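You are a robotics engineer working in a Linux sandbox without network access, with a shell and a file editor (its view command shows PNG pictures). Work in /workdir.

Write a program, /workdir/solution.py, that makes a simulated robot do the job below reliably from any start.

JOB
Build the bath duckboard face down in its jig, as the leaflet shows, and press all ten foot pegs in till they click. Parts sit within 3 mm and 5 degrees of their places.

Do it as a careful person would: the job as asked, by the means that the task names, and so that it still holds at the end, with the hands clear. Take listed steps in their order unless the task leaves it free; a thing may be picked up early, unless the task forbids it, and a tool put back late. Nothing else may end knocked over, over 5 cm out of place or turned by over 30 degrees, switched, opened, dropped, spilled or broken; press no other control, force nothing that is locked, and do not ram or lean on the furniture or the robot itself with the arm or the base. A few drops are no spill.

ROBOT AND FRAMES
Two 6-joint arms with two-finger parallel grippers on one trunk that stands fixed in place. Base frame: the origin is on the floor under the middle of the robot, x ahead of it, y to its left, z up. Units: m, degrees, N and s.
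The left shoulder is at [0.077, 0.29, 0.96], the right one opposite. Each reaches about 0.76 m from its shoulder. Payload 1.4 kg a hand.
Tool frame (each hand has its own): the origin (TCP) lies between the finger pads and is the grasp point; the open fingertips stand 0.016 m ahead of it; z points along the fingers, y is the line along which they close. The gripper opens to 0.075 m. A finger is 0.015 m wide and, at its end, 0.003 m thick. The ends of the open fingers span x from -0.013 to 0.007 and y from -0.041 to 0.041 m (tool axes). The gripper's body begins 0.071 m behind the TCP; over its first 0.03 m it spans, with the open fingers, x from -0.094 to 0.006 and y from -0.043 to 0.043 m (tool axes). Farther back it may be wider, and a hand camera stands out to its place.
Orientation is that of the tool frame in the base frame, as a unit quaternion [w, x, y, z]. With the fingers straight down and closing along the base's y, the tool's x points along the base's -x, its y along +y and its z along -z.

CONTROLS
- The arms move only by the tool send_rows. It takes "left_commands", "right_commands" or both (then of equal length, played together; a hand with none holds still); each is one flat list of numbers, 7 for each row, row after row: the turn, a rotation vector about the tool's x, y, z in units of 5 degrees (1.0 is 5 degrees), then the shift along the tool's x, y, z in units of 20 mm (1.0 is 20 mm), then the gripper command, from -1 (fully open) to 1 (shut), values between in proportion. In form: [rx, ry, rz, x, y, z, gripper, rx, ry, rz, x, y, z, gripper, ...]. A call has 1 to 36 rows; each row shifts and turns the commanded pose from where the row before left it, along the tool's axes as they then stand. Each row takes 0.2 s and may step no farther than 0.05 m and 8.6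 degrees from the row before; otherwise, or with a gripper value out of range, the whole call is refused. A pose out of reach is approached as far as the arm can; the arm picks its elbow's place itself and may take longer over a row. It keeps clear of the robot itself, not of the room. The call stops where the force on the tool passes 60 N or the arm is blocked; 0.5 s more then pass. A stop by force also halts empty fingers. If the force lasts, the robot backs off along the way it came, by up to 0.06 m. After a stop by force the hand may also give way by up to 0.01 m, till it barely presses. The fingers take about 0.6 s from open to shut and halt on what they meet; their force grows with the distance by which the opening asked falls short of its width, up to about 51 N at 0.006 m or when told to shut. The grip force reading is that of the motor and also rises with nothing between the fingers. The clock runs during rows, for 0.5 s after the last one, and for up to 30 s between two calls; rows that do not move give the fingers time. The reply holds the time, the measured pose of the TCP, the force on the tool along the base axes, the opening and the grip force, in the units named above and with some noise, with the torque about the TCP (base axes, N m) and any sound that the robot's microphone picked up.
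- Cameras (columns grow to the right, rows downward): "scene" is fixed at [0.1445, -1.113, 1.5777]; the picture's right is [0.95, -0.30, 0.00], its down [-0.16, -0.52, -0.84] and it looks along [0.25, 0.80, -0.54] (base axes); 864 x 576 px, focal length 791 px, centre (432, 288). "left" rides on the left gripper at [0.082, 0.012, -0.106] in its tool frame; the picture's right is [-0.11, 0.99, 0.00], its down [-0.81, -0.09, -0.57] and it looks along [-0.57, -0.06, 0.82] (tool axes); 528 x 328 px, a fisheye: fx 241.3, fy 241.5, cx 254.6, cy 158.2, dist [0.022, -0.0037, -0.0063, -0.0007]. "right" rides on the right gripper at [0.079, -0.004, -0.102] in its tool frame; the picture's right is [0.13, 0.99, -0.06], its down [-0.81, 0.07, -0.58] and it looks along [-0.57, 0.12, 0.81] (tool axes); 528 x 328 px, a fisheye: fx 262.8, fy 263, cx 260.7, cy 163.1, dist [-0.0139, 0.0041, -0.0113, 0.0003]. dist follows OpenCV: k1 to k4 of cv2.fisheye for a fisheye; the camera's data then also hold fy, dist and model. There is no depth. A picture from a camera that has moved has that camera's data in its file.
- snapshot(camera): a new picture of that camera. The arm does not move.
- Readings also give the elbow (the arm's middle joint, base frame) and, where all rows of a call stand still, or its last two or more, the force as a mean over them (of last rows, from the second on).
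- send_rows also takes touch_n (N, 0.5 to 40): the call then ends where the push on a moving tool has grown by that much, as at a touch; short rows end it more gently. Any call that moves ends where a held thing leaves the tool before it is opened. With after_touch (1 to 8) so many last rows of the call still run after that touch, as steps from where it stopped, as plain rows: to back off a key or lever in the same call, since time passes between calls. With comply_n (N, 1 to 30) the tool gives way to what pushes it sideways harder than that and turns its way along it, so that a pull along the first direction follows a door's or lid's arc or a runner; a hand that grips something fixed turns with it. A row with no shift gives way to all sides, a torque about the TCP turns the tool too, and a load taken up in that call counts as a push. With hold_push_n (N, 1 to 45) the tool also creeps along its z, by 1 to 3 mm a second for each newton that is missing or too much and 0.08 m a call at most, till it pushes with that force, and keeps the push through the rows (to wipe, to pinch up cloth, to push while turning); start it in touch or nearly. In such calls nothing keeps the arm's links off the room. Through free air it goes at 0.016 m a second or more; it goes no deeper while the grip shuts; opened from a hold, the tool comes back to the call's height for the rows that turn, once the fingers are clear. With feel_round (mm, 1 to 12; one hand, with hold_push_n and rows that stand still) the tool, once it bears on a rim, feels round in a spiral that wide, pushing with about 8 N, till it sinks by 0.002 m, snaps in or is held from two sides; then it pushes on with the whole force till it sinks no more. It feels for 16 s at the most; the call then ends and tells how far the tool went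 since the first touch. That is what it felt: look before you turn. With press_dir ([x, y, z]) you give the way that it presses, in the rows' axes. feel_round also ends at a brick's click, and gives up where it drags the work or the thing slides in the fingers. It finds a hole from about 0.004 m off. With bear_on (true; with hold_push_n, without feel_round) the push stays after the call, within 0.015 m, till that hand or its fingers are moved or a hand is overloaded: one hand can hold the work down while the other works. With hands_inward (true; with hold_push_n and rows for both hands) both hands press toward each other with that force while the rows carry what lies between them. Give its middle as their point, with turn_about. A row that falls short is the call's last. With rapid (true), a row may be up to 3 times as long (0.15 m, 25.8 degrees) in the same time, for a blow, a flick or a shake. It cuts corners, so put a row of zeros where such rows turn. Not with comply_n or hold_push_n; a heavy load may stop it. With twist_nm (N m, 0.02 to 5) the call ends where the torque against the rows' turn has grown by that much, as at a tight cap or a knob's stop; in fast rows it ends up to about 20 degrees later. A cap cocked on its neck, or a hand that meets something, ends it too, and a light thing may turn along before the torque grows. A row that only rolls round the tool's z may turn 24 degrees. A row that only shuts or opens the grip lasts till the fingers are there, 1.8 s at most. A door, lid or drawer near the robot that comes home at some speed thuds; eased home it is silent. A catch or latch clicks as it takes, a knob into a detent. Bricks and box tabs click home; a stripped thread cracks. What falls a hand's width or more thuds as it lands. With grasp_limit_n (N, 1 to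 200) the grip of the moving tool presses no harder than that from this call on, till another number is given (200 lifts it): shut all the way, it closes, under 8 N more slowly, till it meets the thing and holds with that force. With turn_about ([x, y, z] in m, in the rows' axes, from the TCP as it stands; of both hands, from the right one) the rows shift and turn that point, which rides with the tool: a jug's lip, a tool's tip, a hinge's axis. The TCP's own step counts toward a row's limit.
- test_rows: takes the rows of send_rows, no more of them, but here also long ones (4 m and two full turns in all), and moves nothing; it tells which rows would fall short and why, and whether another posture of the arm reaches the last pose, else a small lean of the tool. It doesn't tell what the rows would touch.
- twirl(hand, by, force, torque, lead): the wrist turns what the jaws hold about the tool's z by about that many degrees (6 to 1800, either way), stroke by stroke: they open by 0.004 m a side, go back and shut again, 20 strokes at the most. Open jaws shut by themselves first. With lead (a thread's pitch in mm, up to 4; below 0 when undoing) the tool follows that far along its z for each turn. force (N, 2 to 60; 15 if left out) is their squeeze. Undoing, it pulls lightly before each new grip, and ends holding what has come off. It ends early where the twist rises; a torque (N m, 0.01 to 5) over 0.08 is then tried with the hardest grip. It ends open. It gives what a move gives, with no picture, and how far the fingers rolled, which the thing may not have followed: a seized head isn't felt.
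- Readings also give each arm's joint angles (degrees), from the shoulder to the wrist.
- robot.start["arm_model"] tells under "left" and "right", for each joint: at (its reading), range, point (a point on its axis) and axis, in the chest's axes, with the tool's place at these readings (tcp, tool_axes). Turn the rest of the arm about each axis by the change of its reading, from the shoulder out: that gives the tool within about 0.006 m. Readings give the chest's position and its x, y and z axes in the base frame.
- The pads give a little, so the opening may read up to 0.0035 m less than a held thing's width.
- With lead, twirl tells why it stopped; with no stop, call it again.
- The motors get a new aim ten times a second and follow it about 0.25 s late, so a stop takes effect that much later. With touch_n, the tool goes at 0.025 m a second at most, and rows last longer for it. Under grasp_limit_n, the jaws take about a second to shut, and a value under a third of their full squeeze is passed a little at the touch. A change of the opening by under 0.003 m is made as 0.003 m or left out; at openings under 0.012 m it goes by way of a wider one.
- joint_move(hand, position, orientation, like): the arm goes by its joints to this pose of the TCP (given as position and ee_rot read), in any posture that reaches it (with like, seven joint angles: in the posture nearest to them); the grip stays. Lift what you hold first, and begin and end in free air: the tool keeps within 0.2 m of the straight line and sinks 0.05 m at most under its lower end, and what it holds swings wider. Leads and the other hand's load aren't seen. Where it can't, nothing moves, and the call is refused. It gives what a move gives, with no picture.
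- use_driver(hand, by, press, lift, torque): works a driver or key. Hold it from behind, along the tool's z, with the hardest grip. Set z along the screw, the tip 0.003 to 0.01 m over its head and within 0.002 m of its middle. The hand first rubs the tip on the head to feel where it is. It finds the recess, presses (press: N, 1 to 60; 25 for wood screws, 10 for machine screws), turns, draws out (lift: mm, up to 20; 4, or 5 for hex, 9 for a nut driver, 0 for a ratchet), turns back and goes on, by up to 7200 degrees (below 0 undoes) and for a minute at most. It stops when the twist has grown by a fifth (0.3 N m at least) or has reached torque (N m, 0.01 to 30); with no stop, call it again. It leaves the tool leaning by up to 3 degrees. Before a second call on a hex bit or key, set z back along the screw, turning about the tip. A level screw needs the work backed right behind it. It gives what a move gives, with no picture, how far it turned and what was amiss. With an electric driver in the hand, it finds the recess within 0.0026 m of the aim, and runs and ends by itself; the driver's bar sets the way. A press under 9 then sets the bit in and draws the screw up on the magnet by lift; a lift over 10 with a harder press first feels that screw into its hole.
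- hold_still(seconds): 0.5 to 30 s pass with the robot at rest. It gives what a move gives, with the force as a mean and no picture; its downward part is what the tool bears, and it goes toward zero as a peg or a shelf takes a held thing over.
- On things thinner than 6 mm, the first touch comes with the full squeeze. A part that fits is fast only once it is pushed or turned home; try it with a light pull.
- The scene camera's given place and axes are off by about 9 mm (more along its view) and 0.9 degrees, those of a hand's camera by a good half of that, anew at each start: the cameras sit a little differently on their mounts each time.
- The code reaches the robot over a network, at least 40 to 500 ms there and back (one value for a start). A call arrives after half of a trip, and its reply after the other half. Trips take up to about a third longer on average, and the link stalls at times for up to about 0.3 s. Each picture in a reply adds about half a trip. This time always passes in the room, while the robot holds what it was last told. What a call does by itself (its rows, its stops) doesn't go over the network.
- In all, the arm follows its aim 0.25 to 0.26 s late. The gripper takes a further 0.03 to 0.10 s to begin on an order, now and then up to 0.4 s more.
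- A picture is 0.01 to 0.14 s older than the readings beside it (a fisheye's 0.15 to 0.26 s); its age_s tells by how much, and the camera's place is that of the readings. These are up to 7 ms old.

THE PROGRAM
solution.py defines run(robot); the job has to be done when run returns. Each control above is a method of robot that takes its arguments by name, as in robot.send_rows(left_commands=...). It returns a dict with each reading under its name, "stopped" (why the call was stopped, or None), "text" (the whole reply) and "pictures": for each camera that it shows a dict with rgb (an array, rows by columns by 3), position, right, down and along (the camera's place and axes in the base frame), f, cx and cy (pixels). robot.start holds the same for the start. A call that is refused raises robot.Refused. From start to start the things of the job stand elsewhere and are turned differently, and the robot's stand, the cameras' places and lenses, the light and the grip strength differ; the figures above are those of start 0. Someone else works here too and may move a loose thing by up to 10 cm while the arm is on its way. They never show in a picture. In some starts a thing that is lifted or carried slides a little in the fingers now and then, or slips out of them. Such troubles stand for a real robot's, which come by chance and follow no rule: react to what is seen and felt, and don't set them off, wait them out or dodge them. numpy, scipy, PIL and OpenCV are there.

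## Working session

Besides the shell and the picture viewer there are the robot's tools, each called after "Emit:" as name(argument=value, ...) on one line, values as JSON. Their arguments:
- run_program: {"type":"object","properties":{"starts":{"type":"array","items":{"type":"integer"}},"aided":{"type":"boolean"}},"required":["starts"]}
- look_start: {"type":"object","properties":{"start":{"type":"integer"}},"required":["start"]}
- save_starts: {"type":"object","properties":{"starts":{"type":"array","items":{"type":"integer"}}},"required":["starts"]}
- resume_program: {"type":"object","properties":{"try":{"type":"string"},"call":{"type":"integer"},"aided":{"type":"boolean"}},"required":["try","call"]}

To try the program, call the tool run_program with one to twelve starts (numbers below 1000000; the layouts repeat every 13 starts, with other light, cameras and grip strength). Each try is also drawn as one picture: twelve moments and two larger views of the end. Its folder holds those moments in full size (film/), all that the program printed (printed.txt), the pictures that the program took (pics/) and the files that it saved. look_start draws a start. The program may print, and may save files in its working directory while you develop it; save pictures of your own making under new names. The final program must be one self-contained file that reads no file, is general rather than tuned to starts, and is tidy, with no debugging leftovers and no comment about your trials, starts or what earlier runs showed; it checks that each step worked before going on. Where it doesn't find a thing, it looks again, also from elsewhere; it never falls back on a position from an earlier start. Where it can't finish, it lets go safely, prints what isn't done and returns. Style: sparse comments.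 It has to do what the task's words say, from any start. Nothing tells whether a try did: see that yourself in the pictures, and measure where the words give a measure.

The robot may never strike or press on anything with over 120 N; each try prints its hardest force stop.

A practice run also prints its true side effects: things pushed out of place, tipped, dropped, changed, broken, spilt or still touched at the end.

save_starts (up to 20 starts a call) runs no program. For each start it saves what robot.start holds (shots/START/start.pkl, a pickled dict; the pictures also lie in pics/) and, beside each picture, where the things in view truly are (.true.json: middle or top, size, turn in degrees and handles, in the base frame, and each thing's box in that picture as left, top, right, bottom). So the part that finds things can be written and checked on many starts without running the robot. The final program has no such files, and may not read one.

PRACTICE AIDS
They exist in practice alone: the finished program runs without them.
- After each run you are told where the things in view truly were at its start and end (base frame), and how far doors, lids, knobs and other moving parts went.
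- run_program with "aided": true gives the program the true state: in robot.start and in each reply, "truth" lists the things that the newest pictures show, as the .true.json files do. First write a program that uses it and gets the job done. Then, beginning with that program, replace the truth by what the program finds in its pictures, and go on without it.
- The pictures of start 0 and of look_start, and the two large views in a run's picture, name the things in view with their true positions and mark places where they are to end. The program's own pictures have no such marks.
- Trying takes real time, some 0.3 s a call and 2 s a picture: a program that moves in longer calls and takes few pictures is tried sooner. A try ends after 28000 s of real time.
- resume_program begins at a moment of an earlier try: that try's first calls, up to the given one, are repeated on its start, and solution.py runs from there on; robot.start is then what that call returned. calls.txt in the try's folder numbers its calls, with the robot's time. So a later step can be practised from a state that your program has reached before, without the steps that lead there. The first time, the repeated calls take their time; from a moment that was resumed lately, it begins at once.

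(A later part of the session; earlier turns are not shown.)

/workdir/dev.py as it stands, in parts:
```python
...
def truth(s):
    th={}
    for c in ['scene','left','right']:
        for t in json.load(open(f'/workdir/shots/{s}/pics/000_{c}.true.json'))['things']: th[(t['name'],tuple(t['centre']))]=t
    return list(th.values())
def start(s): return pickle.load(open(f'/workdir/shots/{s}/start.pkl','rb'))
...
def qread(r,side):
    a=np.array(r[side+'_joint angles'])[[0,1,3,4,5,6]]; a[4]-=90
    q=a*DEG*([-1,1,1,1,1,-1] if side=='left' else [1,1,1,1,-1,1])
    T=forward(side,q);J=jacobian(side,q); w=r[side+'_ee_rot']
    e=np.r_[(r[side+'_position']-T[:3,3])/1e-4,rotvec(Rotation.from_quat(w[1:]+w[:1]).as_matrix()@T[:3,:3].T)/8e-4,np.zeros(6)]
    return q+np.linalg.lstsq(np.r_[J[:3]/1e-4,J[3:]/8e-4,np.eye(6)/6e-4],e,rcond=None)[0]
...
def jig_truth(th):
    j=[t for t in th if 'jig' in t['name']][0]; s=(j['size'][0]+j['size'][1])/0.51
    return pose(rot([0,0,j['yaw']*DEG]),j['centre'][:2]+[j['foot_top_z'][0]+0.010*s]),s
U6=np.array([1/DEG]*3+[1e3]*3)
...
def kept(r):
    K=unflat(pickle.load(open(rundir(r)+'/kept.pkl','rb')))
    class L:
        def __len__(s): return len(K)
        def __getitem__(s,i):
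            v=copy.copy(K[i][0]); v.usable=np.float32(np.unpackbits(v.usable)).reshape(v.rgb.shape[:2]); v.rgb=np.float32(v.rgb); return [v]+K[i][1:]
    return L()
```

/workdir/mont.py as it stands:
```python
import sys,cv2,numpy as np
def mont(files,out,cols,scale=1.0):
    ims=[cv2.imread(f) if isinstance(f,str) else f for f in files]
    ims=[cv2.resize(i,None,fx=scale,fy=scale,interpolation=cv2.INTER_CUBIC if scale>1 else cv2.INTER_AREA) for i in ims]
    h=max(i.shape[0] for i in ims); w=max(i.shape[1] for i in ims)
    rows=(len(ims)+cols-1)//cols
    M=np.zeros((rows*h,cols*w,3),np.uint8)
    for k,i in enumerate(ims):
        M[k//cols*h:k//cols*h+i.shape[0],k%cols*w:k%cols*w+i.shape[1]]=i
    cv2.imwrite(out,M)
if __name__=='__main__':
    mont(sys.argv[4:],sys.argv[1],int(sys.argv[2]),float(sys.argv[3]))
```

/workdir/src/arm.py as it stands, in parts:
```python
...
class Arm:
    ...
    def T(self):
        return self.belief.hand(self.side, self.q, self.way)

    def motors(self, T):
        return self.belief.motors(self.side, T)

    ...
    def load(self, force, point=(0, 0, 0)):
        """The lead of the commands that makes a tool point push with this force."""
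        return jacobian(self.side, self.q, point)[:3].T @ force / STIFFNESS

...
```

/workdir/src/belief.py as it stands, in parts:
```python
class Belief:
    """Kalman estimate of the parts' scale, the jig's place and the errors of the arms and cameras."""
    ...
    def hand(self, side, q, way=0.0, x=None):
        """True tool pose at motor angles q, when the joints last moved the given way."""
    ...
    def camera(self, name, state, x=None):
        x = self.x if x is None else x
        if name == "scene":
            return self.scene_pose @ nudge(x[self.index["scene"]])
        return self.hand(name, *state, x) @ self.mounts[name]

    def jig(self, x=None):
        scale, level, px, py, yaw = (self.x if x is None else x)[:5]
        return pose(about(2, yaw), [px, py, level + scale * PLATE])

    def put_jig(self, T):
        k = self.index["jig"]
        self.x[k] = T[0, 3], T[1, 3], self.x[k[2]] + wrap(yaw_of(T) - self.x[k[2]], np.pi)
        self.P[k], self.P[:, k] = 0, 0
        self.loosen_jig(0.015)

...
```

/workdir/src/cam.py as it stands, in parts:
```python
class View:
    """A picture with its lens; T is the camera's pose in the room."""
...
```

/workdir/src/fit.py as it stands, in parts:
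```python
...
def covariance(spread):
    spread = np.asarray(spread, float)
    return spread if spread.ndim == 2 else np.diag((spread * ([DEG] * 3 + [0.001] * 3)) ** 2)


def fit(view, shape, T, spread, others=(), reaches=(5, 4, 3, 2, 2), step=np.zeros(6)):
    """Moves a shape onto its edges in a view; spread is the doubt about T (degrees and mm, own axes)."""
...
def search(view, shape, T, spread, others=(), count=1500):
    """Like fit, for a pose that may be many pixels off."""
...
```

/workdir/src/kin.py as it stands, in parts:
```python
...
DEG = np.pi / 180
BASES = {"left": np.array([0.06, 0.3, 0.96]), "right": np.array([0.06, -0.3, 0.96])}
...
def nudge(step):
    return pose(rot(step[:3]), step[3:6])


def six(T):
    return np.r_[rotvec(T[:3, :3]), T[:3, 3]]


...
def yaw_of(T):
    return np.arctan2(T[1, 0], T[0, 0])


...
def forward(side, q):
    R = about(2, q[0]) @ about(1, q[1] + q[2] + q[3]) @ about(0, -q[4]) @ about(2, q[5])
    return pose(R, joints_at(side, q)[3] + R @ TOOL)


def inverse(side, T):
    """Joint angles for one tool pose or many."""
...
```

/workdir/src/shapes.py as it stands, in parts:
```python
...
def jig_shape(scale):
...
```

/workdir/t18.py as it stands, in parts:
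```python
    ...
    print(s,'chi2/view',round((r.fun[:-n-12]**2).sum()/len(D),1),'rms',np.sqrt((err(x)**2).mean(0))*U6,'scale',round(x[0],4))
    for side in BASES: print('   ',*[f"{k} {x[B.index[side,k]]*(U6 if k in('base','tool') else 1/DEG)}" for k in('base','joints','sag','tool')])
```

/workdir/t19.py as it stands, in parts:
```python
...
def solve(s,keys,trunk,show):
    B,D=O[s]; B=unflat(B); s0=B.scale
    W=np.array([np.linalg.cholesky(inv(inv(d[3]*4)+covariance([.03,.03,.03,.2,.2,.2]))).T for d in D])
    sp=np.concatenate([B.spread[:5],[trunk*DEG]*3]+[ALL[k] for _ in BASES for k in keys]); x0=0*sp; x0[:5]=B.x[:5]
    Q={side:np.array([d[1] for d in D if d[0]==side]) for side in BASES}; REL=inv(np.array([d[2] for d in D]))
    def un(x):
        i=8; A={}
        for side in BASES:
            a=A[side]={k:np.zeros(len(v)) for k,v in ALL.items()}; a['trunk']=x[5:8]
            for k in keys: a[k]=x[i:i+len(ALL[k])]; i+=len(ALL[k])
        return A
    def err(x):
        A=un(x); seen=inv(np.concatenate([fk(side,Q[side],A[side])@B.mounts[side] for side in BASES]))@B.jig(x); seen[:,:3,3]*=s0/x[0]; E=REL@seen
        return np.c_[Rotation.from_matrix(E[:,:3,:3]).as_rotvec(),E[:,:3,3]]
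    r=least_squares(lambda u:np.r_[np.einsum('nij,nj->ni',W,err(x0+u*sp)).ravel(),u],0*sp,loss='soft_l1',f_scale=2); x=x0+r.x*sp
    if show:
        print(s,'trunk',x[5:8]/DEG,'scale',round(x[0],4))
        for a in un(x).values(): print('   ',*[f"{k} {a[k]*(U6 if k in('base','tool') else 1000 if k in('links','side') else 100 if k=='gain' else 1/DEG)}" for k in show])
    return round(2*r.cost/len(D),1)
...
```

View /workdir/v/a.png

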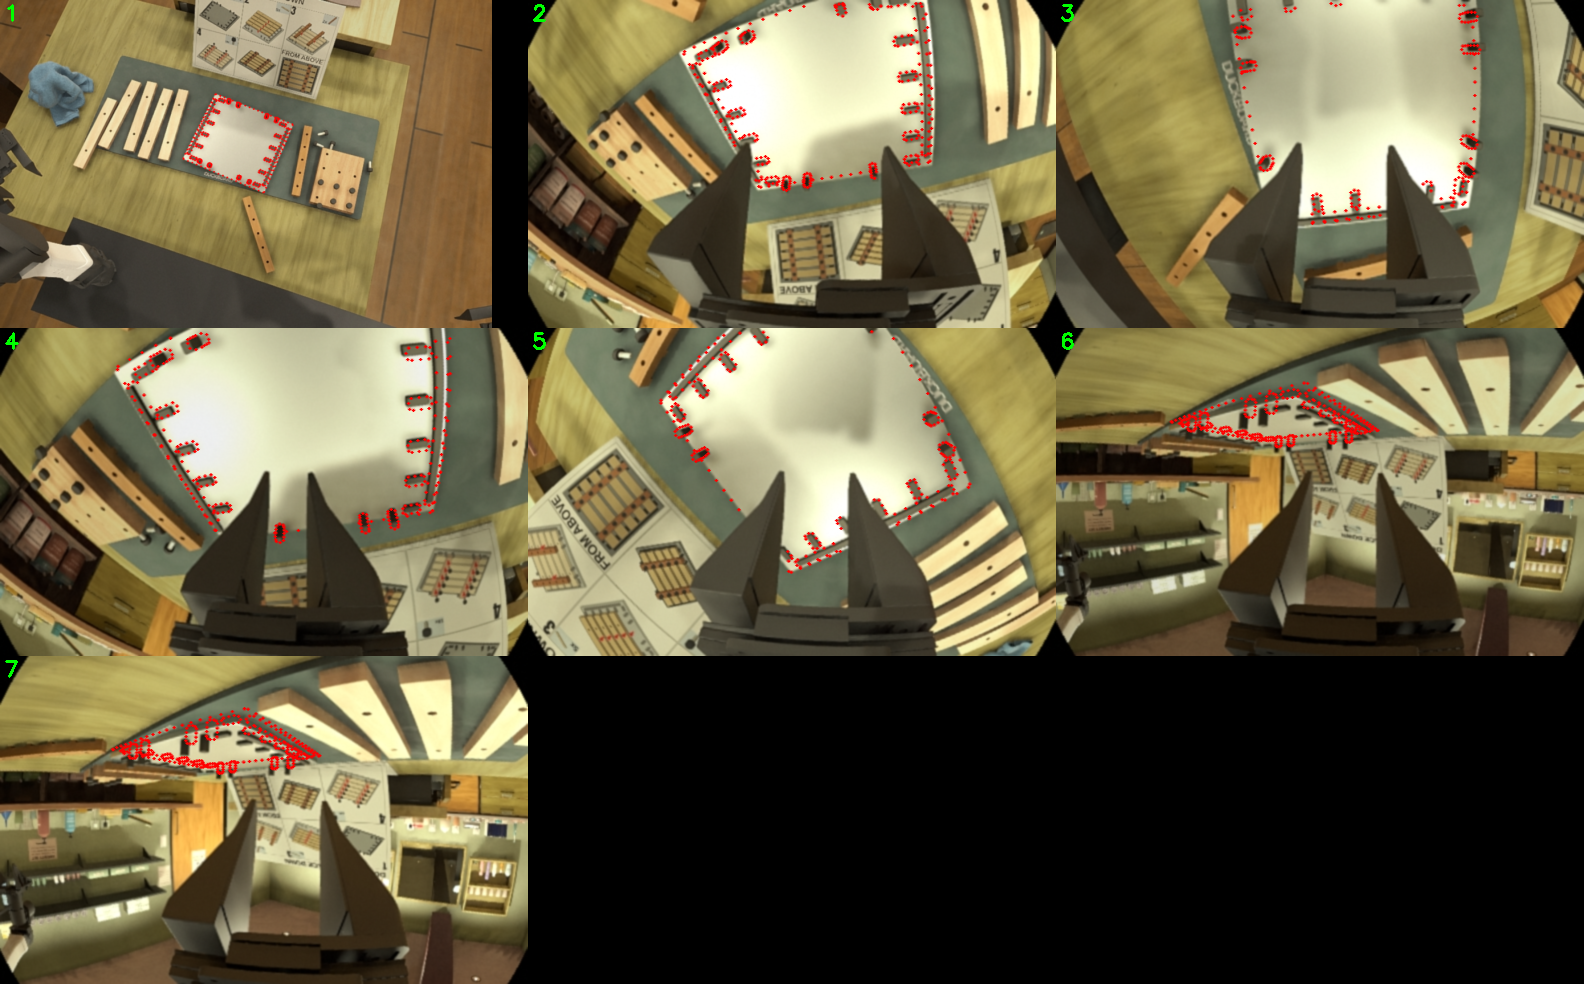

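```bash
cd /workdir && cat runs/023_start7/pics/009_left.json; head -14 runs/023_start7/calls.txt | cut -c1-150; cat > t22.py <<'E'
# independent jig poses for the calibration views of run 023
from dev import *
def qof(st,side,meta):
    T0=forward(side,qread(st,side)); m=inv(T0)@View(st['pictures'][side]).T
    meta=dict(meta); meta['rgb']=np.zeros((8,8,3)); return inverse(side,View(meta).T@inv(m)),m
O={}
for s in map(int,sys.argv[2:]):
    d=f'runs/023_start{s}'; K=kept(f'023_start{s}'); st=start(s); Tj,sc=jig_truth(truth(s)); S=jig_shape(sc)
    files=[f for f in sorted(glob.glob(d+'/pics/*_left.json')+glob.glob(d+'/pics/*_right.json'),key=lambda f:int(f.split('/')[-1].split('_')[0])) if '/000_' not in f][:14]
    D=[]; M={}
    for l in open(d+'/notes.txt'):
        if ' mount ' in l: M[l.split()[4]]=np.array(l.split('[')[1].split(']')[0].split(),float)/U6
    off=next(i for i in range(9) if K[i][0].dist is not None)
    mounts={}
    for i,f in enumerate(files):
        side='left' if 'left' in f else 'right'; q,m=qof(st,side,json.load(open(f))); mounts[side]=inv(nudge(M[side]))@m
        v=K[i+off][0]; fd=search(v,S,[T for k,T in K[i+off][1] if k=='jig'][0],[1.5,1.5,1,6,6,6],count=4000)
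        for _ in range(2): fd=fit(v,S,fd.T,[3,3,3,10,10,10])
        D.append((side,q,inv(v.T)@fd.T,fd.information,fd.support))
    O[s]=(Tj,sc,mounts,D); print(s,round(sc,3),np.round([x[4] for x in D],2),np.round([K[i][2] for i in range(off-1,off+15)],3),flush=True)
pickle.dump(O,open(sys.argv[1],'wb'))
E
(python t22.py /tmp/c3a.pkl 0 1 2 3 5 7 > /tmp/a.txt 2>&1 & python t22.py /tmp/c3b.pkl 8 9 10 11 12 > /tmp/b.txt 2>&1; wait); cat /tmp/a.txt /tmp/b.txt
```

```text
{"position": [0.3896, 0.1516, 1.0109], "right": [0.4033, 0.9101, -0.0947], "down": [0.6304, -0.2013, 0.7498], "along": [0.6634, -0.362, -0.6549], "f": 254.4, "cx": 263.1, "cy": 170.1, "fy": 254.6, "dist": [0.0206, 0.0035, -0.0067, -0.0003], "model": "fisheye", "age_s": 0.222}1 6.5 s send_rows
2 9.7 s send_rows
3 9.7 s snapshot
4 10.9 s snapshot
5 18.8 s send_rows
6 20.4 s send_rows
7 20.5 s snapshot
8 27.0 s send_rows
9 27.1 s snapshot
10 33.4 s send_rows
11 33.4 s snapshot
12 39.5 s send_rows
13 39.5 s snapshot
14 49.4 s send_rows
0 0.971 [0.95 0.96 0.93 0.97 0.77 0.77 0.89 1.   0.96 0.94 0.97 0.85 0.94 0.88] [0.988 0.978 0.978 0.979 0.979 0.982 0.982 0.981 0.981 0.981 0.981 0.981 0.98  0.979 0.979 0.979]
1 0.941 [0.97 0.94 0.89 0.95 0.76 0.76 0.76 0.97 0.94 0.94 0.96 0.78 0.93 0.76] [0.952 0.949 0.943 0.944 0.944 0.943 0.941 0.942 0.942 0.941 0.941 0.941 0.941 0.942 0.942 0.942]
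2 0.959 [0.94 0.94 0.9  1.   0.78 0.86 0.79 0.91 1.   0.93 0.93 0.82 0.91 0.8 ] [0.969 0.963 0.961 0.96  0.96  0.961 0.96  0.96  0.961 0.961 0.96  0.96  0.961 0.963 0.964 0.964]
3 0.996 [0.74 0.78 0.74 0.79 0.67 0.81 0.65 0.98 0.98 0.95 0.97 0.82 0.95 0.82] [0.993 1.011 1.005 1.008 1.008 1.006 1.005 1.003 1.004 1.004 1.004 1.004 1.004 1.004 1.004 1.004]
5 0.941 [0.95 0.98 0.94 0.99 0.83 0.91 0.84 0.98 0.98 0.93 0.97 0.87 0.96 0.85] [0.938 0.929 0.931 0.93  0.93  0.938 0.939 0.94  0.941 0.944 0.944 0.944 0.944 0.943 0.944 0.944]
7 0.992 [0.94 0.91 0.9  0.96 0.76 0.77 0.73 0.91 0.95 0.87 0.89 0.87 0.93 0.86] [0.995 1.002 1.005 1.024 1.024 1.024 1.024 1.024 1.026 1.019 1.019 1.019 1.008 1.007 1.006 1.006]
8 0.955 [0.97 0.95 0.92 0.99 0.81 0.84 0.88 0.93 0.99 0.88 0.9  0.84 0.81 0.95] [0.942 0.942 0.948 0.95  0.95  0.951 0.953 0.954 0.954 0.956 0.956 0.956 0.957 0.957 0.958 0.958]
9 0.986 [0.91 0.96 0.98 0.96 0.75 0.67 0.88 0.94 0.96 0.91 0.91 0.86 0.79 0.89] [0.989 0.988 0.986 0.982 0.982 0.988 0.988 0.988 0.988 0.988 0.988 0.988 0.988 0.988 0.988 0.988]
10 0.971 [0.95 1.   0.92 0.99 0.78 0.89 0.87 0.96 0.95 0.94 0.96 0.92 0.75 0.94] [0.958 0.961 0.972 0.967 0.967 0.966 0.968 0.968 0.968 0.969 0.97  0.97  0.971 0.971 0.971 0.971]
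11 0.929 [0.94 0.93 0.9  0.95 0.68 0.89 0.82 1.   0.96 0.92 0.96 0.8  0.77 0.79] [0.941 0.915 0.931 0.929 0.929 0.932 0.933 0.935 0.935 0.935 0.935 0.935 0.934 0.934 0.934 0.934]
12 0.955 [0.95 0.95 0.93 0.98 0.84 0.97 0.95 0.93 0.99 0.97 0.94 0.77 0.88 0.91] [0.946 0.954 0.953 0.954 0.954 0.957 0.957 0.958 0.959 0.959 0.96  0.96  0.96  0.96  0.96  0.96 ]
```

```bash
cd /workdir && cat > t23.py <<'E'
from dev import *
from scipy.optimize import least_squares
O={**pickle.load(open('/tmp/c3a.pkl','rb')),**pickle.load(open('/tmp/c3b.pkl','rb'))}; pickle.dump(O,open('cal3.pkl','wb'))
np.set_printoptions(precision=1,suppress=True,linewidth=220)
for s,(Tj,sc,mounts,D) in O.items():
    B=Belief(np.eye(4)); B.mounts=mounts; B.x[:2]=sc,Tj[2,3]-.01; B.x[4]=yaw_of(B.camera(D[0][0],(D[0][1],0))@D[0][2]); B.put_jig(Tj); L=np.linalg.cholesky(B.P); x0=B.x.copy()
    W=[np.linalg.cholesky(inv(inv(d[3])+covariance([.12,.12,.1,.6,.6,.6]))).T for d in D]
    def err(x):
        E=[]
        for side,q,rel,*_ in D:
            seen=inv(B.camera(side,(q,0),x))@B.jig(x); seen[:3,3]*=sc/x[0]; E.append(six(inv(rel)@seen))
        return np.array(E)
    r=least_squares(lambda u:np.r_[np.einsum('nij,nj->ni',W,err(x0+L@u)).ravel(),u],0*x0,loss='soft_l1',f_scale=2); x=x0+L@r.x
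    print(s,'chi',(r.fun[:84].reshape(14,6)**2).sum(1).round(),'prior',(r.x**2).sum().round(),'ds%',round(100*(x[0]-sc),1),'jig',(x-x0)[1:4]*1000)
    if s in (5,7,8,11):
        for side in BASES: print('   ',*[f"{k} {x[B.index[side,k]]*(U6 if k in('base','tool') else 1/DEG)}" for k in('base','joints','sag','tool')])
E
python t23.py
```

```text
0 chi [3. 1. 1. 9. 7. 3. 5. 1. 1. 1. 0. 2. 1. 1.] prior 13.0 ds% 0.5 jig [ 0.8 -6.6  0.4]
1 chi [1. 0. 1. 1. 3. 4. 5. 1. 1. 1. 0. 1. 4. 1.] prior 11.0 ds% 0.1 jig [-0.3 -0.3 -2.4]
2 chi [1. 3. 4. 2. 7. 4. 3. 1. 6. 3. 3. 2. 3. 1.] prior 25.0 ds% 0.6 jig [ 0.3 -6.9  1.1]
3 chi [ 3.  4.  2. 10.  5.  3.  4.  5.  2.  0.  1.  1.  7.  4.] prior 22.0 ds% 0.4 jig [-4.6 10.6 -3.2]
5 chi [ 6.  3.  7.  2.  1.  3.  3. 90.  1.  7.  5.  3.  1.  5.] prior 21.0 ds% 0.4 jig [ 1.2 -8.2  0.9]
    base [-0.2 -0.6  0.   2.4  1.   0. ] joints [ 0.9  0.2  0.3  2.3 -1.5 -2.8] sag [ 0.   0.7  1.4  3.9 -4.5 -0. ] tool [-0.1  0.  -0.1 -0.7  0.3 -1.4]
    base [ 0.  -0.7  0.  -2.1 -1.  -0. ] joints [ 1.   0.1 -0.2  0.3 -1.9 -1.9] sag [ 0.   0.9  0.   1.4 -5.7  0. ] tool [-0.2 -0.  -0.1 -1.4  0.4 -1.1]
7 chi [93. 11. 11. 26.  2.  2.  4.  4.  4.  1.  2.  1.  3.  6.] prior 37.0 ds% 0.6 jig [-1.6 -6.4  2.9]
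    base [-0.5 -0.7  0.   1.   0.1  0.3] joints [ 0.7  1.1 -0.8  3.8 -1.7  1.7] sag [-0.   1.9  0.1  1.3 -5.1  0. ] tool [-0.4 -0.1 -0.1 -0.   0.5  0.6]
    base [-0.2 -0.5  0.  -0.9 -0.2 -0.3] joints [ 0.1 -0.3  0.5  0.2 -0.1  3. ] sag [ 0.   0.9  1.6  3.2 -5.5  0. ] tool [ 0.  -0.1 -0.1 -1.   0.3 -2.1]
8 chi [ 5.  3.  0.  3.  2.  2.  2. 11. 89.  4.  6.  1.  8.  7.] prior 35.0 ds% 0.6 jig [ 1.9 -7.3 -5.5]
    base [-0.  -0.7 -0.  -1.9  3.1  0.1] joints [-0.8  0.5 -0.2  1.  -0.2 -1.6] sag [ 0.   0.8  0.9  3.2 -5.1 -0. ] tool [-0.1  0.1 -0.1 -0.8  0.2 -2.6]
    base [ 0.3 -1.1 -0.   2.2 -2.8 -0.1] joints [-1.  -0.1  0.2  4.1 -0.1  2.5] sag [-0.   2.1  2.4  3.  -4.9  0. ] tool [ 0.2 -0.2  0.2 -0.1 -0.8 -1.9]
9 chi [ 3.  1.  2.  1.  5.  1.  2.  1. 22.  0.  1.  3. 14.  3.] prior 15.0 ds% 0.4 jig [-0.4 -2.1 -4.8]
10 chi [1. 2. 1. 4. 2. 2. 1. 3. 2. 0. 2. 1. 9. 1.] prior 10.0 ds% 0.0 jig [ 0.1 -0.7  4.5]
11 chi [ 3.  8. 23.  2.  7.  0.  7.  1.  1.  1.  0.  3.  1.  3.] prior 13.0 ds% 0.7 jig [ 0.2 -4.5  1.9]
    base [-0.  -0.9  0.   1.6 -0.4 -0.8] joints [ 0.3  0.3 -0.   2.   1.  -4.7] sag [-0.   1.   1.3  3.1 -5.6  0. ] tool [-0.  -0.1 -0.1 -1.   0.1 -1.4]
    base [-0.1 -1.   0.  -1.4  0.4  0.8] joints [ 1.1  0.   0.2 -0.7 -1.9 -3. ] sag [ 0.   1.2  1.3  2.6 -5.  -0. ] tool [ 0.1  0.  -0.  -0.9  0.1 -1.4]
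12 chi [2. 1. 1. 1. 1. 1. 2. 1. 1. 1. 1. 2. 3. 1.] prior 10.0 ds% 0.4 jig [ 1.5 -5.4 -3.6]
```

```bash
cd /workdir && cat >> t23.py <<'E'
    chi=(r.fun[:84].reshape(14,6)**2).sum(1); K=kept(f'023_start{s}'); off=next(i for i in range(9) if K[i][0].dist is not None)
    for i in np.flatnonzero(chi>20):
        side,q,rel,*_=D[i]; rel=rel.copy(); rel[:3,3]*=x[0]/sc; B.x=x
        T=B.jig(x)@inv(rel)@inv(mounts[side]); print('     OUT',i,'q',q/DEG,'dq',np.round((B.motors(side,T)-q)/DEG,2).tolist(),'dp',(T-B.hand(side,q))[:3,3]*1000)
    print('     snapshot q - last q',[np.round(np.abs(0),1) for i in ()])
E
python t23.py | grep -E "OUT|chi"; cut -c1-60 runs/023_start5/calls.txt | head -40 | tr '\n' ';'
```

```text
0 chi [3. 1. 1. 9. 7. 3. 5. 1. 1. 1. 0. 2. 1. 1.] prior 13.0 ds% 0.5 jig [ 0.8 -6.6  0.4]
1 chi [1. 0. 1. 1. 3. 4. 5. 1. 1. 1. 0. 1. 4. 1.] prior 11.0 ds% 0.1 jig [-0.3 -0.3 -2.4]
2 chi [1. 3. 4. 2. 7. 4. 3. 1. 6. 3. 3. 2. 3. 1.] prior 25.0 ds% 0.6 jig [ 0.3 -6.9  1.1]
3 chi [ 3.  4.  2. 10.  5.  3.  4.  5.  2.  0.  1.  1.  7.  4.] prior 22.0 ds% 0.4 jig [-4.6 10.6 -3.2]
5 chi [ 6.  3.  7.  2.  1.  3.  3. 90.  1.  7.  5.  3.  1.  5.] prior 21.0 ds% 0.4 jig [ 1.2 -8.2  0.9]
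     OUT 7 q [ 62.9  63.2  33.6  59.8 -21.9 -97. ] dq [-0.06, -0.59, 2.33, -1.55, -0.03, -0.08] dp [ 0.1 -1.3 -5.4]
7 chi [93. 11. 11. 26.  2.  2.  4.  4.  4.  1.  2.  1.  3.  6.] prior 37.0 ds% 0.6 jig [-1.6 -6.4  2.9]
     OUT 0 q [-23.7  45.7  52.4  72.3   0.3  -3.9] dq [0.38, 0.82, -1.66, 0.55, 0.03, 0.16] dp [4.4 1.6 0.7]
     OUT 3 q [-11.8  58.8  41.1  75.7 -13.6 -61.5] dq [-0.17, -1.14, 2.31, -1.29, -0.05, 0.12] dp [-2.5 -1.  -0.6]
8 chi [ 5.  3.  0.  3.  2.  2.  2. 11. 89.  4.  6.  1.  8.  7.] prior 35.0 ds% 0.6 jig [ 1.9 -7.3 -5.5]
     OUT 8 q [35.9 65.6 35.3 56.  18.4 96.1] dq [0.28, -2.67, 5.47, -2.86, -0.16, 0.52] dp [-5.4 -0.9 -1.3]
9 chi [ 3.  1.  2.  1.  5.  1.  2.  1. 22.  0.  1.  3. 14.  3.] prior 15.0 ds% 0.4 jig [-0.4 -2.1 -4.8]
     OUT 8 q [ 22.9  68.9  34.9  59.   27.3 104.4] dq [-0.14, -0.7, 1.62, -0.79, 0.19, 0.3] dp [-0.7 -1.4 -0.7]
10 chi [1. 2. 1. 4. 2. 2. 1. 3. 2. 0. 2. 1. 9. 1.] prior 10.0 ds% 0.0 jig [ 0.1 -0.7  4.5]
11 chi [ 3.  8. 23.  2.  7.  0.  7.  1.  1.  1.  0.  3.  1.  3.] prior 13.0 ds% 0.7 jig [ 0.2 -4.5  1.9]
     OUT 2 q [-27.1  66.   33.1  77.1  -1.5  12.9] dq [-0.11, -2.08, 4.24, -2.36, -0.04, 0.12] dp [-2.8  0.4 -0.9]
12 chi [2. 1. 1. 1. 1. 1. 2. 1. 1. 1. 1. 2. 3. 1.] prior 10.0 ds% 0.4 jig [ 1.5 -5.4 -3.6]
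1 5.3 s send_rows;2 8.6 s send_rows;3 8.7 s snapshot;4 9.8 s snapshot;5 17.7 s send_rows;6 18.5 s send_rows;7 18.5 s snapshot;8 24.5 s send_rows;9 24.6 s snapshot;10 30.6 s send_rows;11 30.6 s snapshot;12 36.6 s send_rows;13 36.7 s snapshot;14 46.6 s send_rows;15 48.5 s send_rows;16 48.6 s snapshot;17 57.5 s send_rows;18 59.5 s send_rows;19 59.5 s snapshot;20 68.3 s send_rows;21 70.2 s send_rows;22 70.3 s snapshot;23 74.0 s send_rows;24 81.7 s send_rows;25 86.5 s send_rows;26 86.5 s snapshot;27 94.4 s send_rows;28 99.3 s send_rows;29 99.4 s snapshot;30 107.4 s send_rows;31 113.0 s send_rows;32 113.0 s snapshot;33 116.4 s send_rows;34 116.5 s snapshot;35 125.7 s send_rows;36 127.6 s send_rows;37 127.7 s snapshot;38 136.0 s send_rows;39 136.9 s send_rows;40 137.0 s snapshot;
```

```bash
cd /workdir && cat > sm.py <<'E'
# sm.py RUN START... : compact story of each try
import sys,re,glob
for s in sys.argv[2:]:
    out=[];tries=miss=0;push=None
    for l in open(glob.glob(f'runs/{sys.argv[1]}_start{s}')[0]+'/notes.txt'):
        w=l.split()
        if len(w)<4 or not re.match(r'c\d+$',w[0]): out.append(l.strip()[:100]); continue
        k=w[3]; nums=lambda: [float(x) for x in re.findall(r'-?\d+\.?\d*',' '.join(w[4:]))]
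        if k=='plan': out.append(f"\n {w[0]} {w[2]} {w[4][0]}{w[5]}{w[6][0]} {w[7]}" if not out or 'FAIL' in out[-1] else f"| {w[0]} {w[4][0]}{w[5]}{w[6][0]} {float(w[7]):.0f}"); miss=0
        elif k=='miss': miss+=1
        elif k=='LEFT': out.append(f"m{miss} z{nums()[5]:.1f}")
        elif k=='HOP': out.append(f"\n {w[0]} {w[2]} {w[4]}{w[8][0]} t{float(w[10]):.0f} l{float(w[12]):.0f} o{float(w[14]):.0f}>{w[15]}"); tries=0
        elif k=='closed' and len(w)==5: out.append(f"w{float(w[4]):.0f}")
        elif k=='try': tries+=1
        elif k=='push':
            if w[4]=='12': out.append(f"x{tries}"); first=None
            if w[-1]=='1': first=w[4]
            push=w[4]
        elif k=='eased': out.append(f"snap{first} z{nums()[2]:.1f}")
        elif k in('FAILED','STOP','MOVED','RESTLESS'): out.append(k+' '+' '.join(w[4:])[:50])
    t=' '.join(out); t=re.sub(r'(z-?\d+\.\d|w\d+) \n',r'\1 |',t)
    print('==',s,t)
E
python sm.py 023 0 1 2 3 9 10 12
```

```text
== 0 
 c46 p16 s4l 5.98 m2 z2.3 | c65 s4l inf | c68 s4l 8 | c77 s3l 3 m2 z-0.5 | c95 s2l 1 m2 z-0.7 | c109 s1l 0 m2 z-0.4 | c125 s0l 0 m2 z0.1 | c143 b1r 1 m2 z0.5 | c162 b0r 3 m3 z0.1 | c196 p70 Ur t20 l0 o32>0 w15 x4 snap20 z-2.0 | c228 p73 Ur t25 l0 o32>1 w15 x1 snap20 z-1.2 | c247 p76 Ur t30 l0 o32>2 w15 x1 snap20 z0.4 | c266 p79 Ur t35 l0 o32>5 w15 x1 snap16 z2.7 | c284 p82 Ur t40 l0 o32>6 w15 x1 snap20 z0.5 | c303 p85 Ur t40 l0 o32>3 w15 x1 snap20 z2.1 | c322 p88 Lr t-35 l0 o32>7 w15 x1 snap20 z1.1 | c343 p91 Lr t10 l8 o32>lay-by w15 | c359 p93 Ll t-35 l0 o32>9 w15 x1 snap20 z1.1 | c378 p96 Lr t35 l8 o32>lay-by w16 | c394 p98 Lr t-30 l0 o32>4 w15 x2 snap16 z1.0 | c416 p101 Lr t25 l-8 o26>lay-by w8 | c429 p103 Lr t-35 l0 o32>8 w15 x2 snap20 z1.5
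== 1 
 c46 p16 s0l 3.96 m4 z-0.2 | c65 s1l 2 m2 z-0.6 | c79 s2l 1 m4 z-0.3 | c97 s3l 1 m2 z-0.3 | c111 s4l 1 m4 z1.7 | c131 b1r 6 m2 z0.4 | c148 b0r 0 m2 z0.0 | c170 p62 Ur t20 l0 o32>7 w14 x1 snap36 z-1.5 | c193 p65 Ur t20 l0 o32>6 w14 x3 snap32 z-1.9 | c223 p68 Ur t20 l0 o32>8 w14 x1 snap32 z-1.7 | c245 p71 Ur t25 l0 o32>9 w14 x1 snap28 z-0.7 | c266 p74 Ur t20 l0 o32>5 w14 x6 snap36 z-1.4 | c310 p78 Ur t45 l0 o32>1 w15 x1 snap44 z1.2 | c334 p81 Ur t45 l0 o32>0 w14 x1 snap44 z0.0 | c358 p84 Lr t25 l8 o32>lay-by w14 | c374 p86 Ll t-35 l0 o32>2 w14 x1 snap20 z0.9 | c394 p89 Lr t20 l-8 o26>lay-by w9 | c409 p91 Ll t20 l0 o32>lay-by w14 | c426 p93 Lr t-30 l0 o32>3 w14 x1 snapNone z4.7 FAILED the peg did not click 29.50 
 c457 p97 Ur t40 l0 o32>3 w15 x0 snap44 z0.5 | c476 p98 Lr t30 l0 o26>lay-by w8 | c489 p100 Lr t-35 l0 o32>4 w14 x1 snapNone z4.7 FAILED the peg did not click 29.50 
 c519 p104 Ul t40 l0 o32>4 w15 x0 snap32 z-0.1
== 2 
 c44 p16 s0r 3.70 m2 z-0.7 | c59 s1l 0 | c70 s1r 1 m3 z-0.6 | c89 s2l 0 | c100 s2r 0 m4 z-0.1 | c122 s3l 3 m4 z4.2 | c143 s3r 0 | c149 s4l 1 m4 z-0.3 | c171 b1r 1 m4 z-0.4 | c195 b0r 0 m2 z-0.6 | c227 p77 Ur t20 l0 o32>0 w14 x3 snap20 z1.6 | c254 p80 Ur t20 l0 o32>8 w14 x1 snap32 z0.6 | c276 p83 Ur t20 l0 o32>1 w14 x1 snap24 z0.0 | c296 p86 Ur t20 l0 o32>5 w14 x3 snap28 z1.3 | c323 p89 Ur t20 l0 o32>7 w14 x1 snap16 z1.0 | c341 p92 Ur t20 l0 o32>6 w14 x1 snap24 z1.2 | c361 p95 Lr t20 l0 o32>lay-by w14 | c376 p97 Ll t-35 l0 o32>3 w14 x2 snap20 z0.3 | c399 p100 Lr t15 l0 o32>lay-by w14 | c414 p102 Lr t-35 l0 o32>4 w14 x6 snap16 z0.8 | c449 p106 Lr t15 l0 o32>lay-by w14 | c464 p108 Lr t-35 l0 o32>9 w14 x2 snap20 z0.1 | c500 p118 Lr t0 l0 o32>lay-by w16 | c517 p120 Ll t-30 l0 o32>2 w14 x1 snap16 z1.3
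== 3 
 c43 p16 s4l 5.81 m9 z-0.2 | c72 s3l 3 FAILED it does not lie in its seat 37.70 
 c92 p35 s2l 0.74 FAILED it does not lie in its seat 37.70 
 c140 p56 s1l 0.11 FAILED it does not lie in its seat 37.70 
 c159 p62 s0l 0.09 STOP stopped in row 7 (left hand): the held thing left  FAILED stopped in row 7 (left hand): the held thing left  
 c170 p64 s0l 0.07 FAILED it does not lie in its seat 37.70 
 c193 p72 b1r 0.57 m3 z0.5 | c214 b0r 2 m2 z-0.8 | c238 p89 Ur t20 l0 o32>8 w15 x4 snap28 z-3.6 | c271 p92 Ur t20 l0 o32>9 w15 x2 snap24 z-1.6 | c295 p95 Ur t25 l0 o32>7 w15 x1 snap28 z-1.5 | c316 p98 Ur t30 l0 o32>6 w15 x1 snap28 z-2.1 | c337 p101 Ur t25 l0 o32>0 w15 x1 snap32 z-1.0 | c360 p104 Ur t35 l0 o32>1 w15 x1 snap24 z-0.5 | c381 p107 Ur t40 l0 o32>5 w15 x1 snap28 z-0.5 | c402 p110 Lr t20 l0 o32>lay-by w15 | c417 p112 Ll t-35 l0 o32>3 w15 x5 snap36 z0.5 | c454 p116 Lr t20 l-8 o32>lay-by w15 | c471 p118 Ll t-35 l0 o32>2 FAILED the peg is not where it was 32.50 
 c482 p121 Lr t35 l8 o20>lay-by w6 | c498 p123 Ll t-35 l0 o32>4 w15 x3 snap36 z-0.8 | c528 p126 Lr t-20 l-8 o20>lay-by w6 | c546 p128 Ll t-35 l0 o32>2 w15 x1 snap32 z0.4
== 9 
 c46 p16 s0l 1.43 m4 z-0.5 | c65 s1l 1 m5 z-0.3 | c85 s2l 0 m5 z0.1 | c105 s3l 0 m3 z-0.4 | c121 s4l 0 m2 z0.1 | c137 b1r 0 | c148 b1l 2 m3 z-0.4 | c167 b0r 3 m3 z0.3 | c199 p71 Ur t25 l0 o32>4 w14 x4 snap20 z-1.8 | c230 p74 Ur t30 l0 o32>3 w15 x1 snap20 z-0.3 | c249 p77 Ur t35 l0 o32>2 w15 x1 snap16 z0.4 | c267 p80 Ur t35 l0 o32>1 w15 x1 snap20 z0.4 | c286 p83 Ur t40 l0 o32>0 w15 x1 snap16 z2.8 | c304 p86 Ul t50 l0 o32>9 w14 x3 snap40 z-0.2 | c339 p89 Lr t40 l0 o46>lay-by w29 | c358 p91 Ll t-35 l0 o32>6 w15 x1 snap16 z0.5 | c377 p94 Lr t30 l8 o26>lay-by w8 | c396 p96 Ll t-35 l0 o32>7 w14 x1 snap20 z0.0 | c416 p99 Lr t44 l8 o26>lay-by w0 FAILED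 the fingers did not close on the peg 0.00 
 c427 p101 Lr t35 l-8 o26>lay-by w8 | c444 p103 Ll t-35 l0 o32>8 w15 x1 snap20 z0.3 | c464 p106 Lr t36 l24 o20>lay-by w6 | c482 p108 Ll t-35 l0 o32>5 w15 x1 snap20 z-0.2
== 10 
 c43 p16 s4l 0.66 m2 z-0.8 | c57 s3l 0 m2 z-0.2 | c71 s2l 0 m2 z-0.2 | c85 s1l 0 m3 z-0.1 | c101 s0l 0 m3 z0.3 | c119 b1l 0 FAILED it is not where it was 40.90 
 c125 p46 b1l 0.13 m2 z0.1 | c141 b0l 0 m2 z0.1 | c171 p63 Ul t20 l0 o32>1 w14 x1 snap20 z0.6 | c193 p66 Ul t20 l0 o32>0 w14 x1 snap24 z-0.3 | c213 p69 Ul t20 l0 o32>8 w14 x1 snap24 z-0.9 | c233 p72 Ul t25 l0 o32>2 w14 x1 snap24 z-1.3 | c253 p75 Ul t30 l0 o32>3 w14 x1 snap20 z-0.5 | c272 p78 Ul t35 l0 o32>4 w14 x1 snap24 z0.7 | c292 p81 Lr t-35 l0 o32>9 w14 x1 snap24 z-0.0 | c315 p84 Ll t45 l0 o32>lay-by w16 | c332 p86 Ll t-35 l0 o32>6 w14 x1 snap20 z0.2 | c352 p89 Lr t30 l0 o26>lay-by w8 | c369 p91 Ll t-30 l0 o32>7 w14 x2 snapNone z6.0 FAILED the peg did not click 30.20 
 c401 p95 Ul t40 l0 o32>7 w15 x0 snap20 z-0.9 | c413 p96 Lr t35 l0 o26>lay-by w8 | c430 p98 Ll t-35 l0 o32>5 w14 x1 snap20 z-0.2
== 12 
 c45 p16 s0l 0.17 | c56 s0r 2 FAILED it is not where it was 48.90 
 c67 p20 s0l 0.18 | c78 s0r 2 m3 z-0.7 | c97 s1l 4 m3 z-0.2 | c114 s1r 4 | c120 s2l 1 m2 z-0.2 | c135 s3l 1 m2 z-0.0 | c158 s4l 0 m2 z-1.2 | c175 b1l 1 STOP stopped in row 13 (left hand): the held thing left FAILED stopped in row 13 (left hand): the held thing left 
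 c190 p57 b0r 0.75 m2 z0.7 | c209 b1r 2 STOP stopped in row 8 (right hand): the held thing left FAILED stopped in row 8 (right hand): the held thing left 
 c221 p67 b1r 1.98 m10 z0.2 | c255 b1l 0 
 c282 p92 Ur t20 l0 o32>1 w14 x1 snap20 z-1.2 | c302 p95 Ur t20 l0 o32>2 w14 x2 snap20 z0.5 | c326 p98 Ur t20 l0 o32>3 w14 x4 snap24 z0.9 | c355 p101 Ur t20 l0 o32>4 w14 x5 snap20 z0.4 | c391 p105 Ur t25 l0 o32>5 w14 x4 snap12 z-0.6 | c421 p108 Ur t30 l0 o32>0 w14 x1 snap16 z0.3 | c440 p111 Lr t-29 l16 o32>9 w14 x2 snapNone z2.8 FAILED the peg did not click 29.70 
 c475 p115 Ul t40 l0 o32>9 w15 x0 snapNone z0.7 FAILED the peg did not click 29.70 
 c496 p117 Ul t35 l0 o32>9 w15 x0 snap16 z0.6 | c507 p118 Lr t20 l0 o32>lay-by w14 | c524 p120 Ll t-35 l0 o32>7 w14 x2 snap24 z-0.6 | c549 p123 Lr t20 l0 o32>lay-by w14 | c565 p125 Ll t-35 l0 o32>6 w14 x2 snap16 z1.0 | c623 p143 Lr t15 l0 o32>lay-by w14 | c636 p145 Lr t-35 l0 o32>8 w14 x1 snap20 z-0.7
```

```bash
cd /workdir && python sm.py 023 5 11 | cut -c1-700; python sm.py 023 8 | cut -c1-260 | head -30
```

```text
== 5 
 c46 p16 s4l 0.32 m3 z-0.6 | c62 s3l 0 m2 z0.4 | c76 s2l 0 m2 z0.5 | c90 s1l 0 m2 z-0.0 | c104 s0l 0 m2 z-0.0 | c120 b1l 1 m2 z1.1 | c134 b0l 4 m3 z0.4 | c170 p63 Ul t20 l0 o32>6 w13 x2 snap28 z-5.0 | c198 p66 Ul t25 l0 o32>8 w13 x2 snap24 z-3.4 | c222 p69 Ul t25 l0 o32>7 w13 x3 snap36 z-2.3 | c253 p72 Ur t30 l0 o32>4 w13 x1 snap32 z-1.0 | c277 p75 Ul t30 l0 o32>5 w13 x1 snap20 z-1.3 | c299 p78 Ur t40 l0 o32>3 w13 x2 snapNone z0.4 FAILED the peg did not click 30.50 
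 c334 p82 Ul t15 l0 o32>3 w14 x0 snapNone z0.8 FAILED the peg did not click 30.40 
 c361 p86 Ul t15 l0 o32>3 w14 x0 snap16 z-0.4 | c374 p87 Lr t40 l0 o32>lay-by w13 | c390 p89 Lr t-35 l0 o32>2 w13 x1 snapNone z6.5 FAILED the peg did not click 30.50 
 c421 p93 Ul t15 l0 o32>2 w14 x0 snapNone z-1.7 FAILED the peg did not click 30.40 
 c446 p96 Lr t40 l-8 o32>lay-by w15 | c460 p98 Ul t10 l0 o32>2 w14 x0 snapNone z-3.6 FAILED the peg did not click 30.50 
 c487 p101 Ul t10 l0 o32>2 w14 x0 snapNone z-2.5 FAILED the peg did not click 30.50 
 c514 p104 Lr t-20 l0 o32>1 w13 x1 snapNone z1.2 FAILED the peg did not click 30.40 
 c546 p108 Ul t40 l0 o32>1 w14 x0 snapNone z-1.4 FAILED the peg did not click 30.40 
 c573 p111 Ul t35 l0 o32>1 w14 x0 snap20 z-1.7 | c587 p112 Lr t25 l8 o20>lay-by w5 | c604 p114 Ll t-35 l0 o32>9 w13 x1 STOP stopped in row 5 (left hand): the arm was blocked; FAILED stopped in row 5 (left hand): the arm was blocked; 
 c637 p119 Ul t15 l0 o32>9 w14 x0 snapNone z-2.0 FAILED the peg did not click 30.40 
 c666 p123 Ul t15 l0 o32>9 w14 x0 snapNone z-1.5 FAILED the peg did not click 30.50 
 c697 p128 Ul t35 l0 o32>9 w14 x0 snapNone z-0.2 FAILED the peg did not click 30.50
== 11 
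 c46 p16 s0l 1.76 m3 z-0.1 | c63 s1l 0 m2 z-0.1 | c77 s2l 0 m3 z-0.4 | c93 s3l 0 m2 z-0.3 | c107 s4l 0 m2 z-0.3 | c123 b0l 0 m4 z1.1 | c143 b1l 1 m5 z0.0 | c183 p69 Ur t20 l0 o32>0 w14 x1 snap28 z-0.7 | c204 p72 Ur t35 l0 o32>5 w14 x4 snap24 z0.5 | c233 p75 Ur t25 l0 o32>2 w14 x1 snap16 z0.3 | c251 p78 Ur t20 l0 o32>1 w14 x1 snap20 z1.1 | c270 p81 Ul t35 l0 o32>9 w13 x4 snap20 z-1.0 | c303 p84 Ur t35 l0 o32>3 w14 x1 snap20 z-0.5 | c323 p87 Lr t35 l0 o32>lay-by w14 | c337 p89 Lr t-30 l0 o32>6 w14 x1 snap16 z1.0 | c355 p92 Lr t40 l0 o32>lay-by w14 | c369 p94 Lr t-30 l0 o32>7 w14 x1 snap16 z2.1 | c387 p97 Lr t20 l8 o32>lay-by w0 FAILED the fingers did not close on the peg 0.00 
 c397 p99 Lr t-33 l16 o32>8 w0 FAILED the fingers did not close on the peg 0.00 
 c406 p101 Lr t20 l0 o46>lay-by w0 FAILED the fingers did not close on the peg 0.00 
 c415 p103 Lr t-33 l-16 o32>4 w0 FAILED the fingers did not close on the peg 0.00 
 c424 p105 Lr t20 l-8 o46>lay-by STOP stopped in row 8 (right hand): the arm was blocked FAILED stopped in row 8 (right hand): the arm was blocked 
 c435 p107 Lr t15 l0 o46>lay-by w0 FAILED the fingers did not close on the peg 0.00 
 c446 p109 Lr t20 l0 o46>lay-by w0 FAILED the fingers did not close on the peg 0.00 
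 c459 p112 Lr t10 l8 o20>lay-by w0 FAILED the fingers did not close on the peg 0.00 
 c469 p114 Lr t20 l0 o26>lay-by STOP stopped in row 8 (right hand): the arm was blocked FAILED stopped in row 8 (right hand): the arm was blocked 
 c479 p116 Lr t20 l0 o26>lay-by w0 FAILED the fingers did not close on the peg 0.00 
 c489 p118 Lr t20 l0 o46>lay-by STOP stopped in row 36 (right hand): the arm was blocke FAILED stopped in row 36 (right hand): the arm was blocke 
 c496 p119 Lr t15 l8 o26>lay-by w0 FAILED the fingers did not close on the peg 0.00 
 c506 p121 Lr t20 l0 o46>lay-by w0 FAILED the fingers did not close on the peg 0.00 
 c516 p123 Lr t20 l0 o46>lay-by STOP stopped in row 8 (right hand): the arm was blocked FAILED stopped in row 8 (right hand): the arm was blocked 
 c526 p125 Lr t10 l-8 o20>lay-by w0 FAILED the fingers did not close on the peg 0.00 STOP stopped in row 21 (right hand): the arm was blocke 
 c547 p132 Lr t20 l0 o46>lay-by w0 FAILED the fingers did not close on the peg 0.00 
 c556 p134 Lr t20 l0 o46>lay-by w0 FAILED the fingers did not close on the peg 0.00 
 c567 p136 Lr t25 l-8 o20>lay-by w0 FAILED the fingers did not close on the peg 0.00 
 c576 p138 Lr t20 l8 o26>lay-by w0 FAILED the fingers did not close on the peg 0.00 
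 c587 p140 Lr t10 l-8 o20>lay-by STOP stopped in row 8 (right hand): the arm was blocked FAILED stopped in row 8 (right hand): the arm was blocked 
 c598 p143 Lr t25 l8 o20>lay-by w0 FAILED the fingers did not close on the peg 0.00 
 c609 p145 Lr t15 l-8 o20>lay-by w0 FAILED the fingers did not close on the peg 0.00 
 c618 p147 Lr t15 l0 o46>lay-by w0 FAILED the fingers did not close on the peg 0.00 
 c628 p149 Lr t20 l0 o46>lay-by w0 FAILED the fingers did not close on the peg 0.00 
 c637 p151 Lr t20 l0 o46>lay-by w0 FAILED the fingers did not close on the peg 0.00 
 c647 p153 Lr t20 l0 o26>lay-by w0 FAILED the fingers did not close on the peg 0.00 
 c656 p155 Lr t20 l0 o46>lay-by w0 FAILED the fingers did not close on the peg 0.00 
 c666 p157 Lr t20 l0 o26>lay-by w0 FAILED the fingers did not close on the peg 0.00 
 c676 p159 Lr t5 l8 o20>lay-by w5 | c691 p161 Lr t0 l-8 o32>lay-by w0 FAILED the fingers did not close on the peg 0.00 
 c701 p163 Ll t10 l0 o32>lay-by w14 | c716 p165 Ll t-25 l0 o32>8 w14 x2 snap20 z-0.7 | c746 p170 Lr t20 l0 o46>lay-by w0 FAILED the fingers did not close on the peg 0.00 
 c765 p175 Lr t20 l0 o46>lay-by w0 FAILED the fingers did not close on the peg 0.00
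== 8 
 c44 p16 s4l 0.17 m2 z-0.6 | c60 s3l 0 m3 z-1.1 | c76 s2l 0 m2 z-0.3 | c90 s1l 0 m3 z-0.9 | c106 s0l 0 m2 z-0.7 | c122 b1l 0 m2 z-0.1 | c138 b0l 0 m3 z-0.5 | c176 p66 Ul t25 l0 o32>8 w14 x2 snap20 z0.4 | c200 p69 Ul t20 l0 o32>1 w14 x2 snap24 z1.3 | c223 p72 U
 c255 p76 Ur t20 l0 o32>5 w14 x2 snapNone z14.3 FAILED the peg did not click 29.90 
 c291 p80 Ul t25 l0 o32>0 w14 x1 snap24 z0.7 | c312 p83 Ur t20 l0 o32>5 w14 x1 snapNone z14.9 FAILED the peg did not click 29.70 
 c344 p87 Ll t-35 l0 o32>4 w14 x2 snap20 z1.2 | c367 p90 Lr t-33 l-16 o32>9 w14 x1 snap44 z0.5 | c393 p93 Lr t15 l0 o32>lay-by w14 | c412 p96 Ll t-35 l0 o32>6 w14 x3 snap32 z1.2 | c443 p99 Lr t-33 l16 o32>7 w0 FAILED the fingers did not close on the peg 0.00 
 c454 p101 Lr t40 l0 o32>lay-by w14 | c470 p103 Ll t-35 l0 o32>3 w14 x1 snap36 z-0.0 | c495 p106 Lr t40 l0 o32>lay-by FAILED the peg is not where it was 32.30 
 c515 p114 Lr t40 l24 o32>lay-by w0 FAILED the fingers did not close on the peg 0.00 
 c524 p116 Ll t40 l-24 o20>lay-by w0 FAILED the fingers did not close on the peg 0.00 
 c536 p118 Lr t47 l16 o32>lay-by FAILED the peg is not where it was 31.90 
 c545 p120 Lr t40 l24 o32>lay-by w0 FAILED the fingers did not close on the peg 0.00 
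 c554 p122 Lr t40 l24 o32>lay-by w0 FAILED the fingers did not close on the peg 0.00 
 c563 p124 Lr t44 l24 o20>lay-by w0 FAILED the fingers did not close on the peg 0.00 
 c572 p126 Lr t44 l-24 o46>lay-by FAILED the peg is not where it was 46.00 
 c582 p128 Lr t44 l24 o20>lay-by w0 FAILED the fingers did not close on the peg 0.00 
 c596 p130 Lr t44 l24 o32>lay-by FAILED the peg is not where it was 31.90 
 c607 p132 Lr t44 l24 o20>lay-by FAILED the peg is not where it was 20.00 
 c618 p134 Lr t44 l24 o32>lay-by FAILED the peg is not where it was 31.90 
 c629 p136 Lr t48 l24 o32>lay-by FAILED the peg is not where it was 31.90 
 c640 p138 Lr t52 l16 o32>lay-by FAILED the peg is not where it was 31.90 
 c651 p140 Lr t44 l24 o20>lay-by FAILED the peg is not where it was 20.00 
 c662 p142 Lr t40 l24 o20>lay-by FAILED the peg is not where it was 20.00 
 c673 p144 Lr t44 l-24 o46>lay-by FAILED the peg is not where it was 46.00 
 c684 p146 Lr t44 l24 o20>lay-by FAILED the peg is not where it was 20.00 
 c695 p148 Lr t44 l24 o32>lay-by FAILED the peg is not where it was 31.90 
 c706 p150 Lr t44 l24 o32>lay-by FAILED the peg is not where it was 31.90 
 c717 p152 Lr t48 l24 o32>lay-by FAILED the peg is not where it was 31.90 
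 c728 p154 Lr t48 l24 o20>lay-by FAILED the peg is not where it was 20.00 
 c739 p156 Lr t44 l24 o32>lay-by FAILED the peg is not where it was 31.90 
 c750 p158 Lr t48 l24 o32>lay-by FAILED the peg is not where it was 31.90 
 c762 p160 Lr t44 l24 o32>lay-by FAILED the peg is not where it was 31.90 
```

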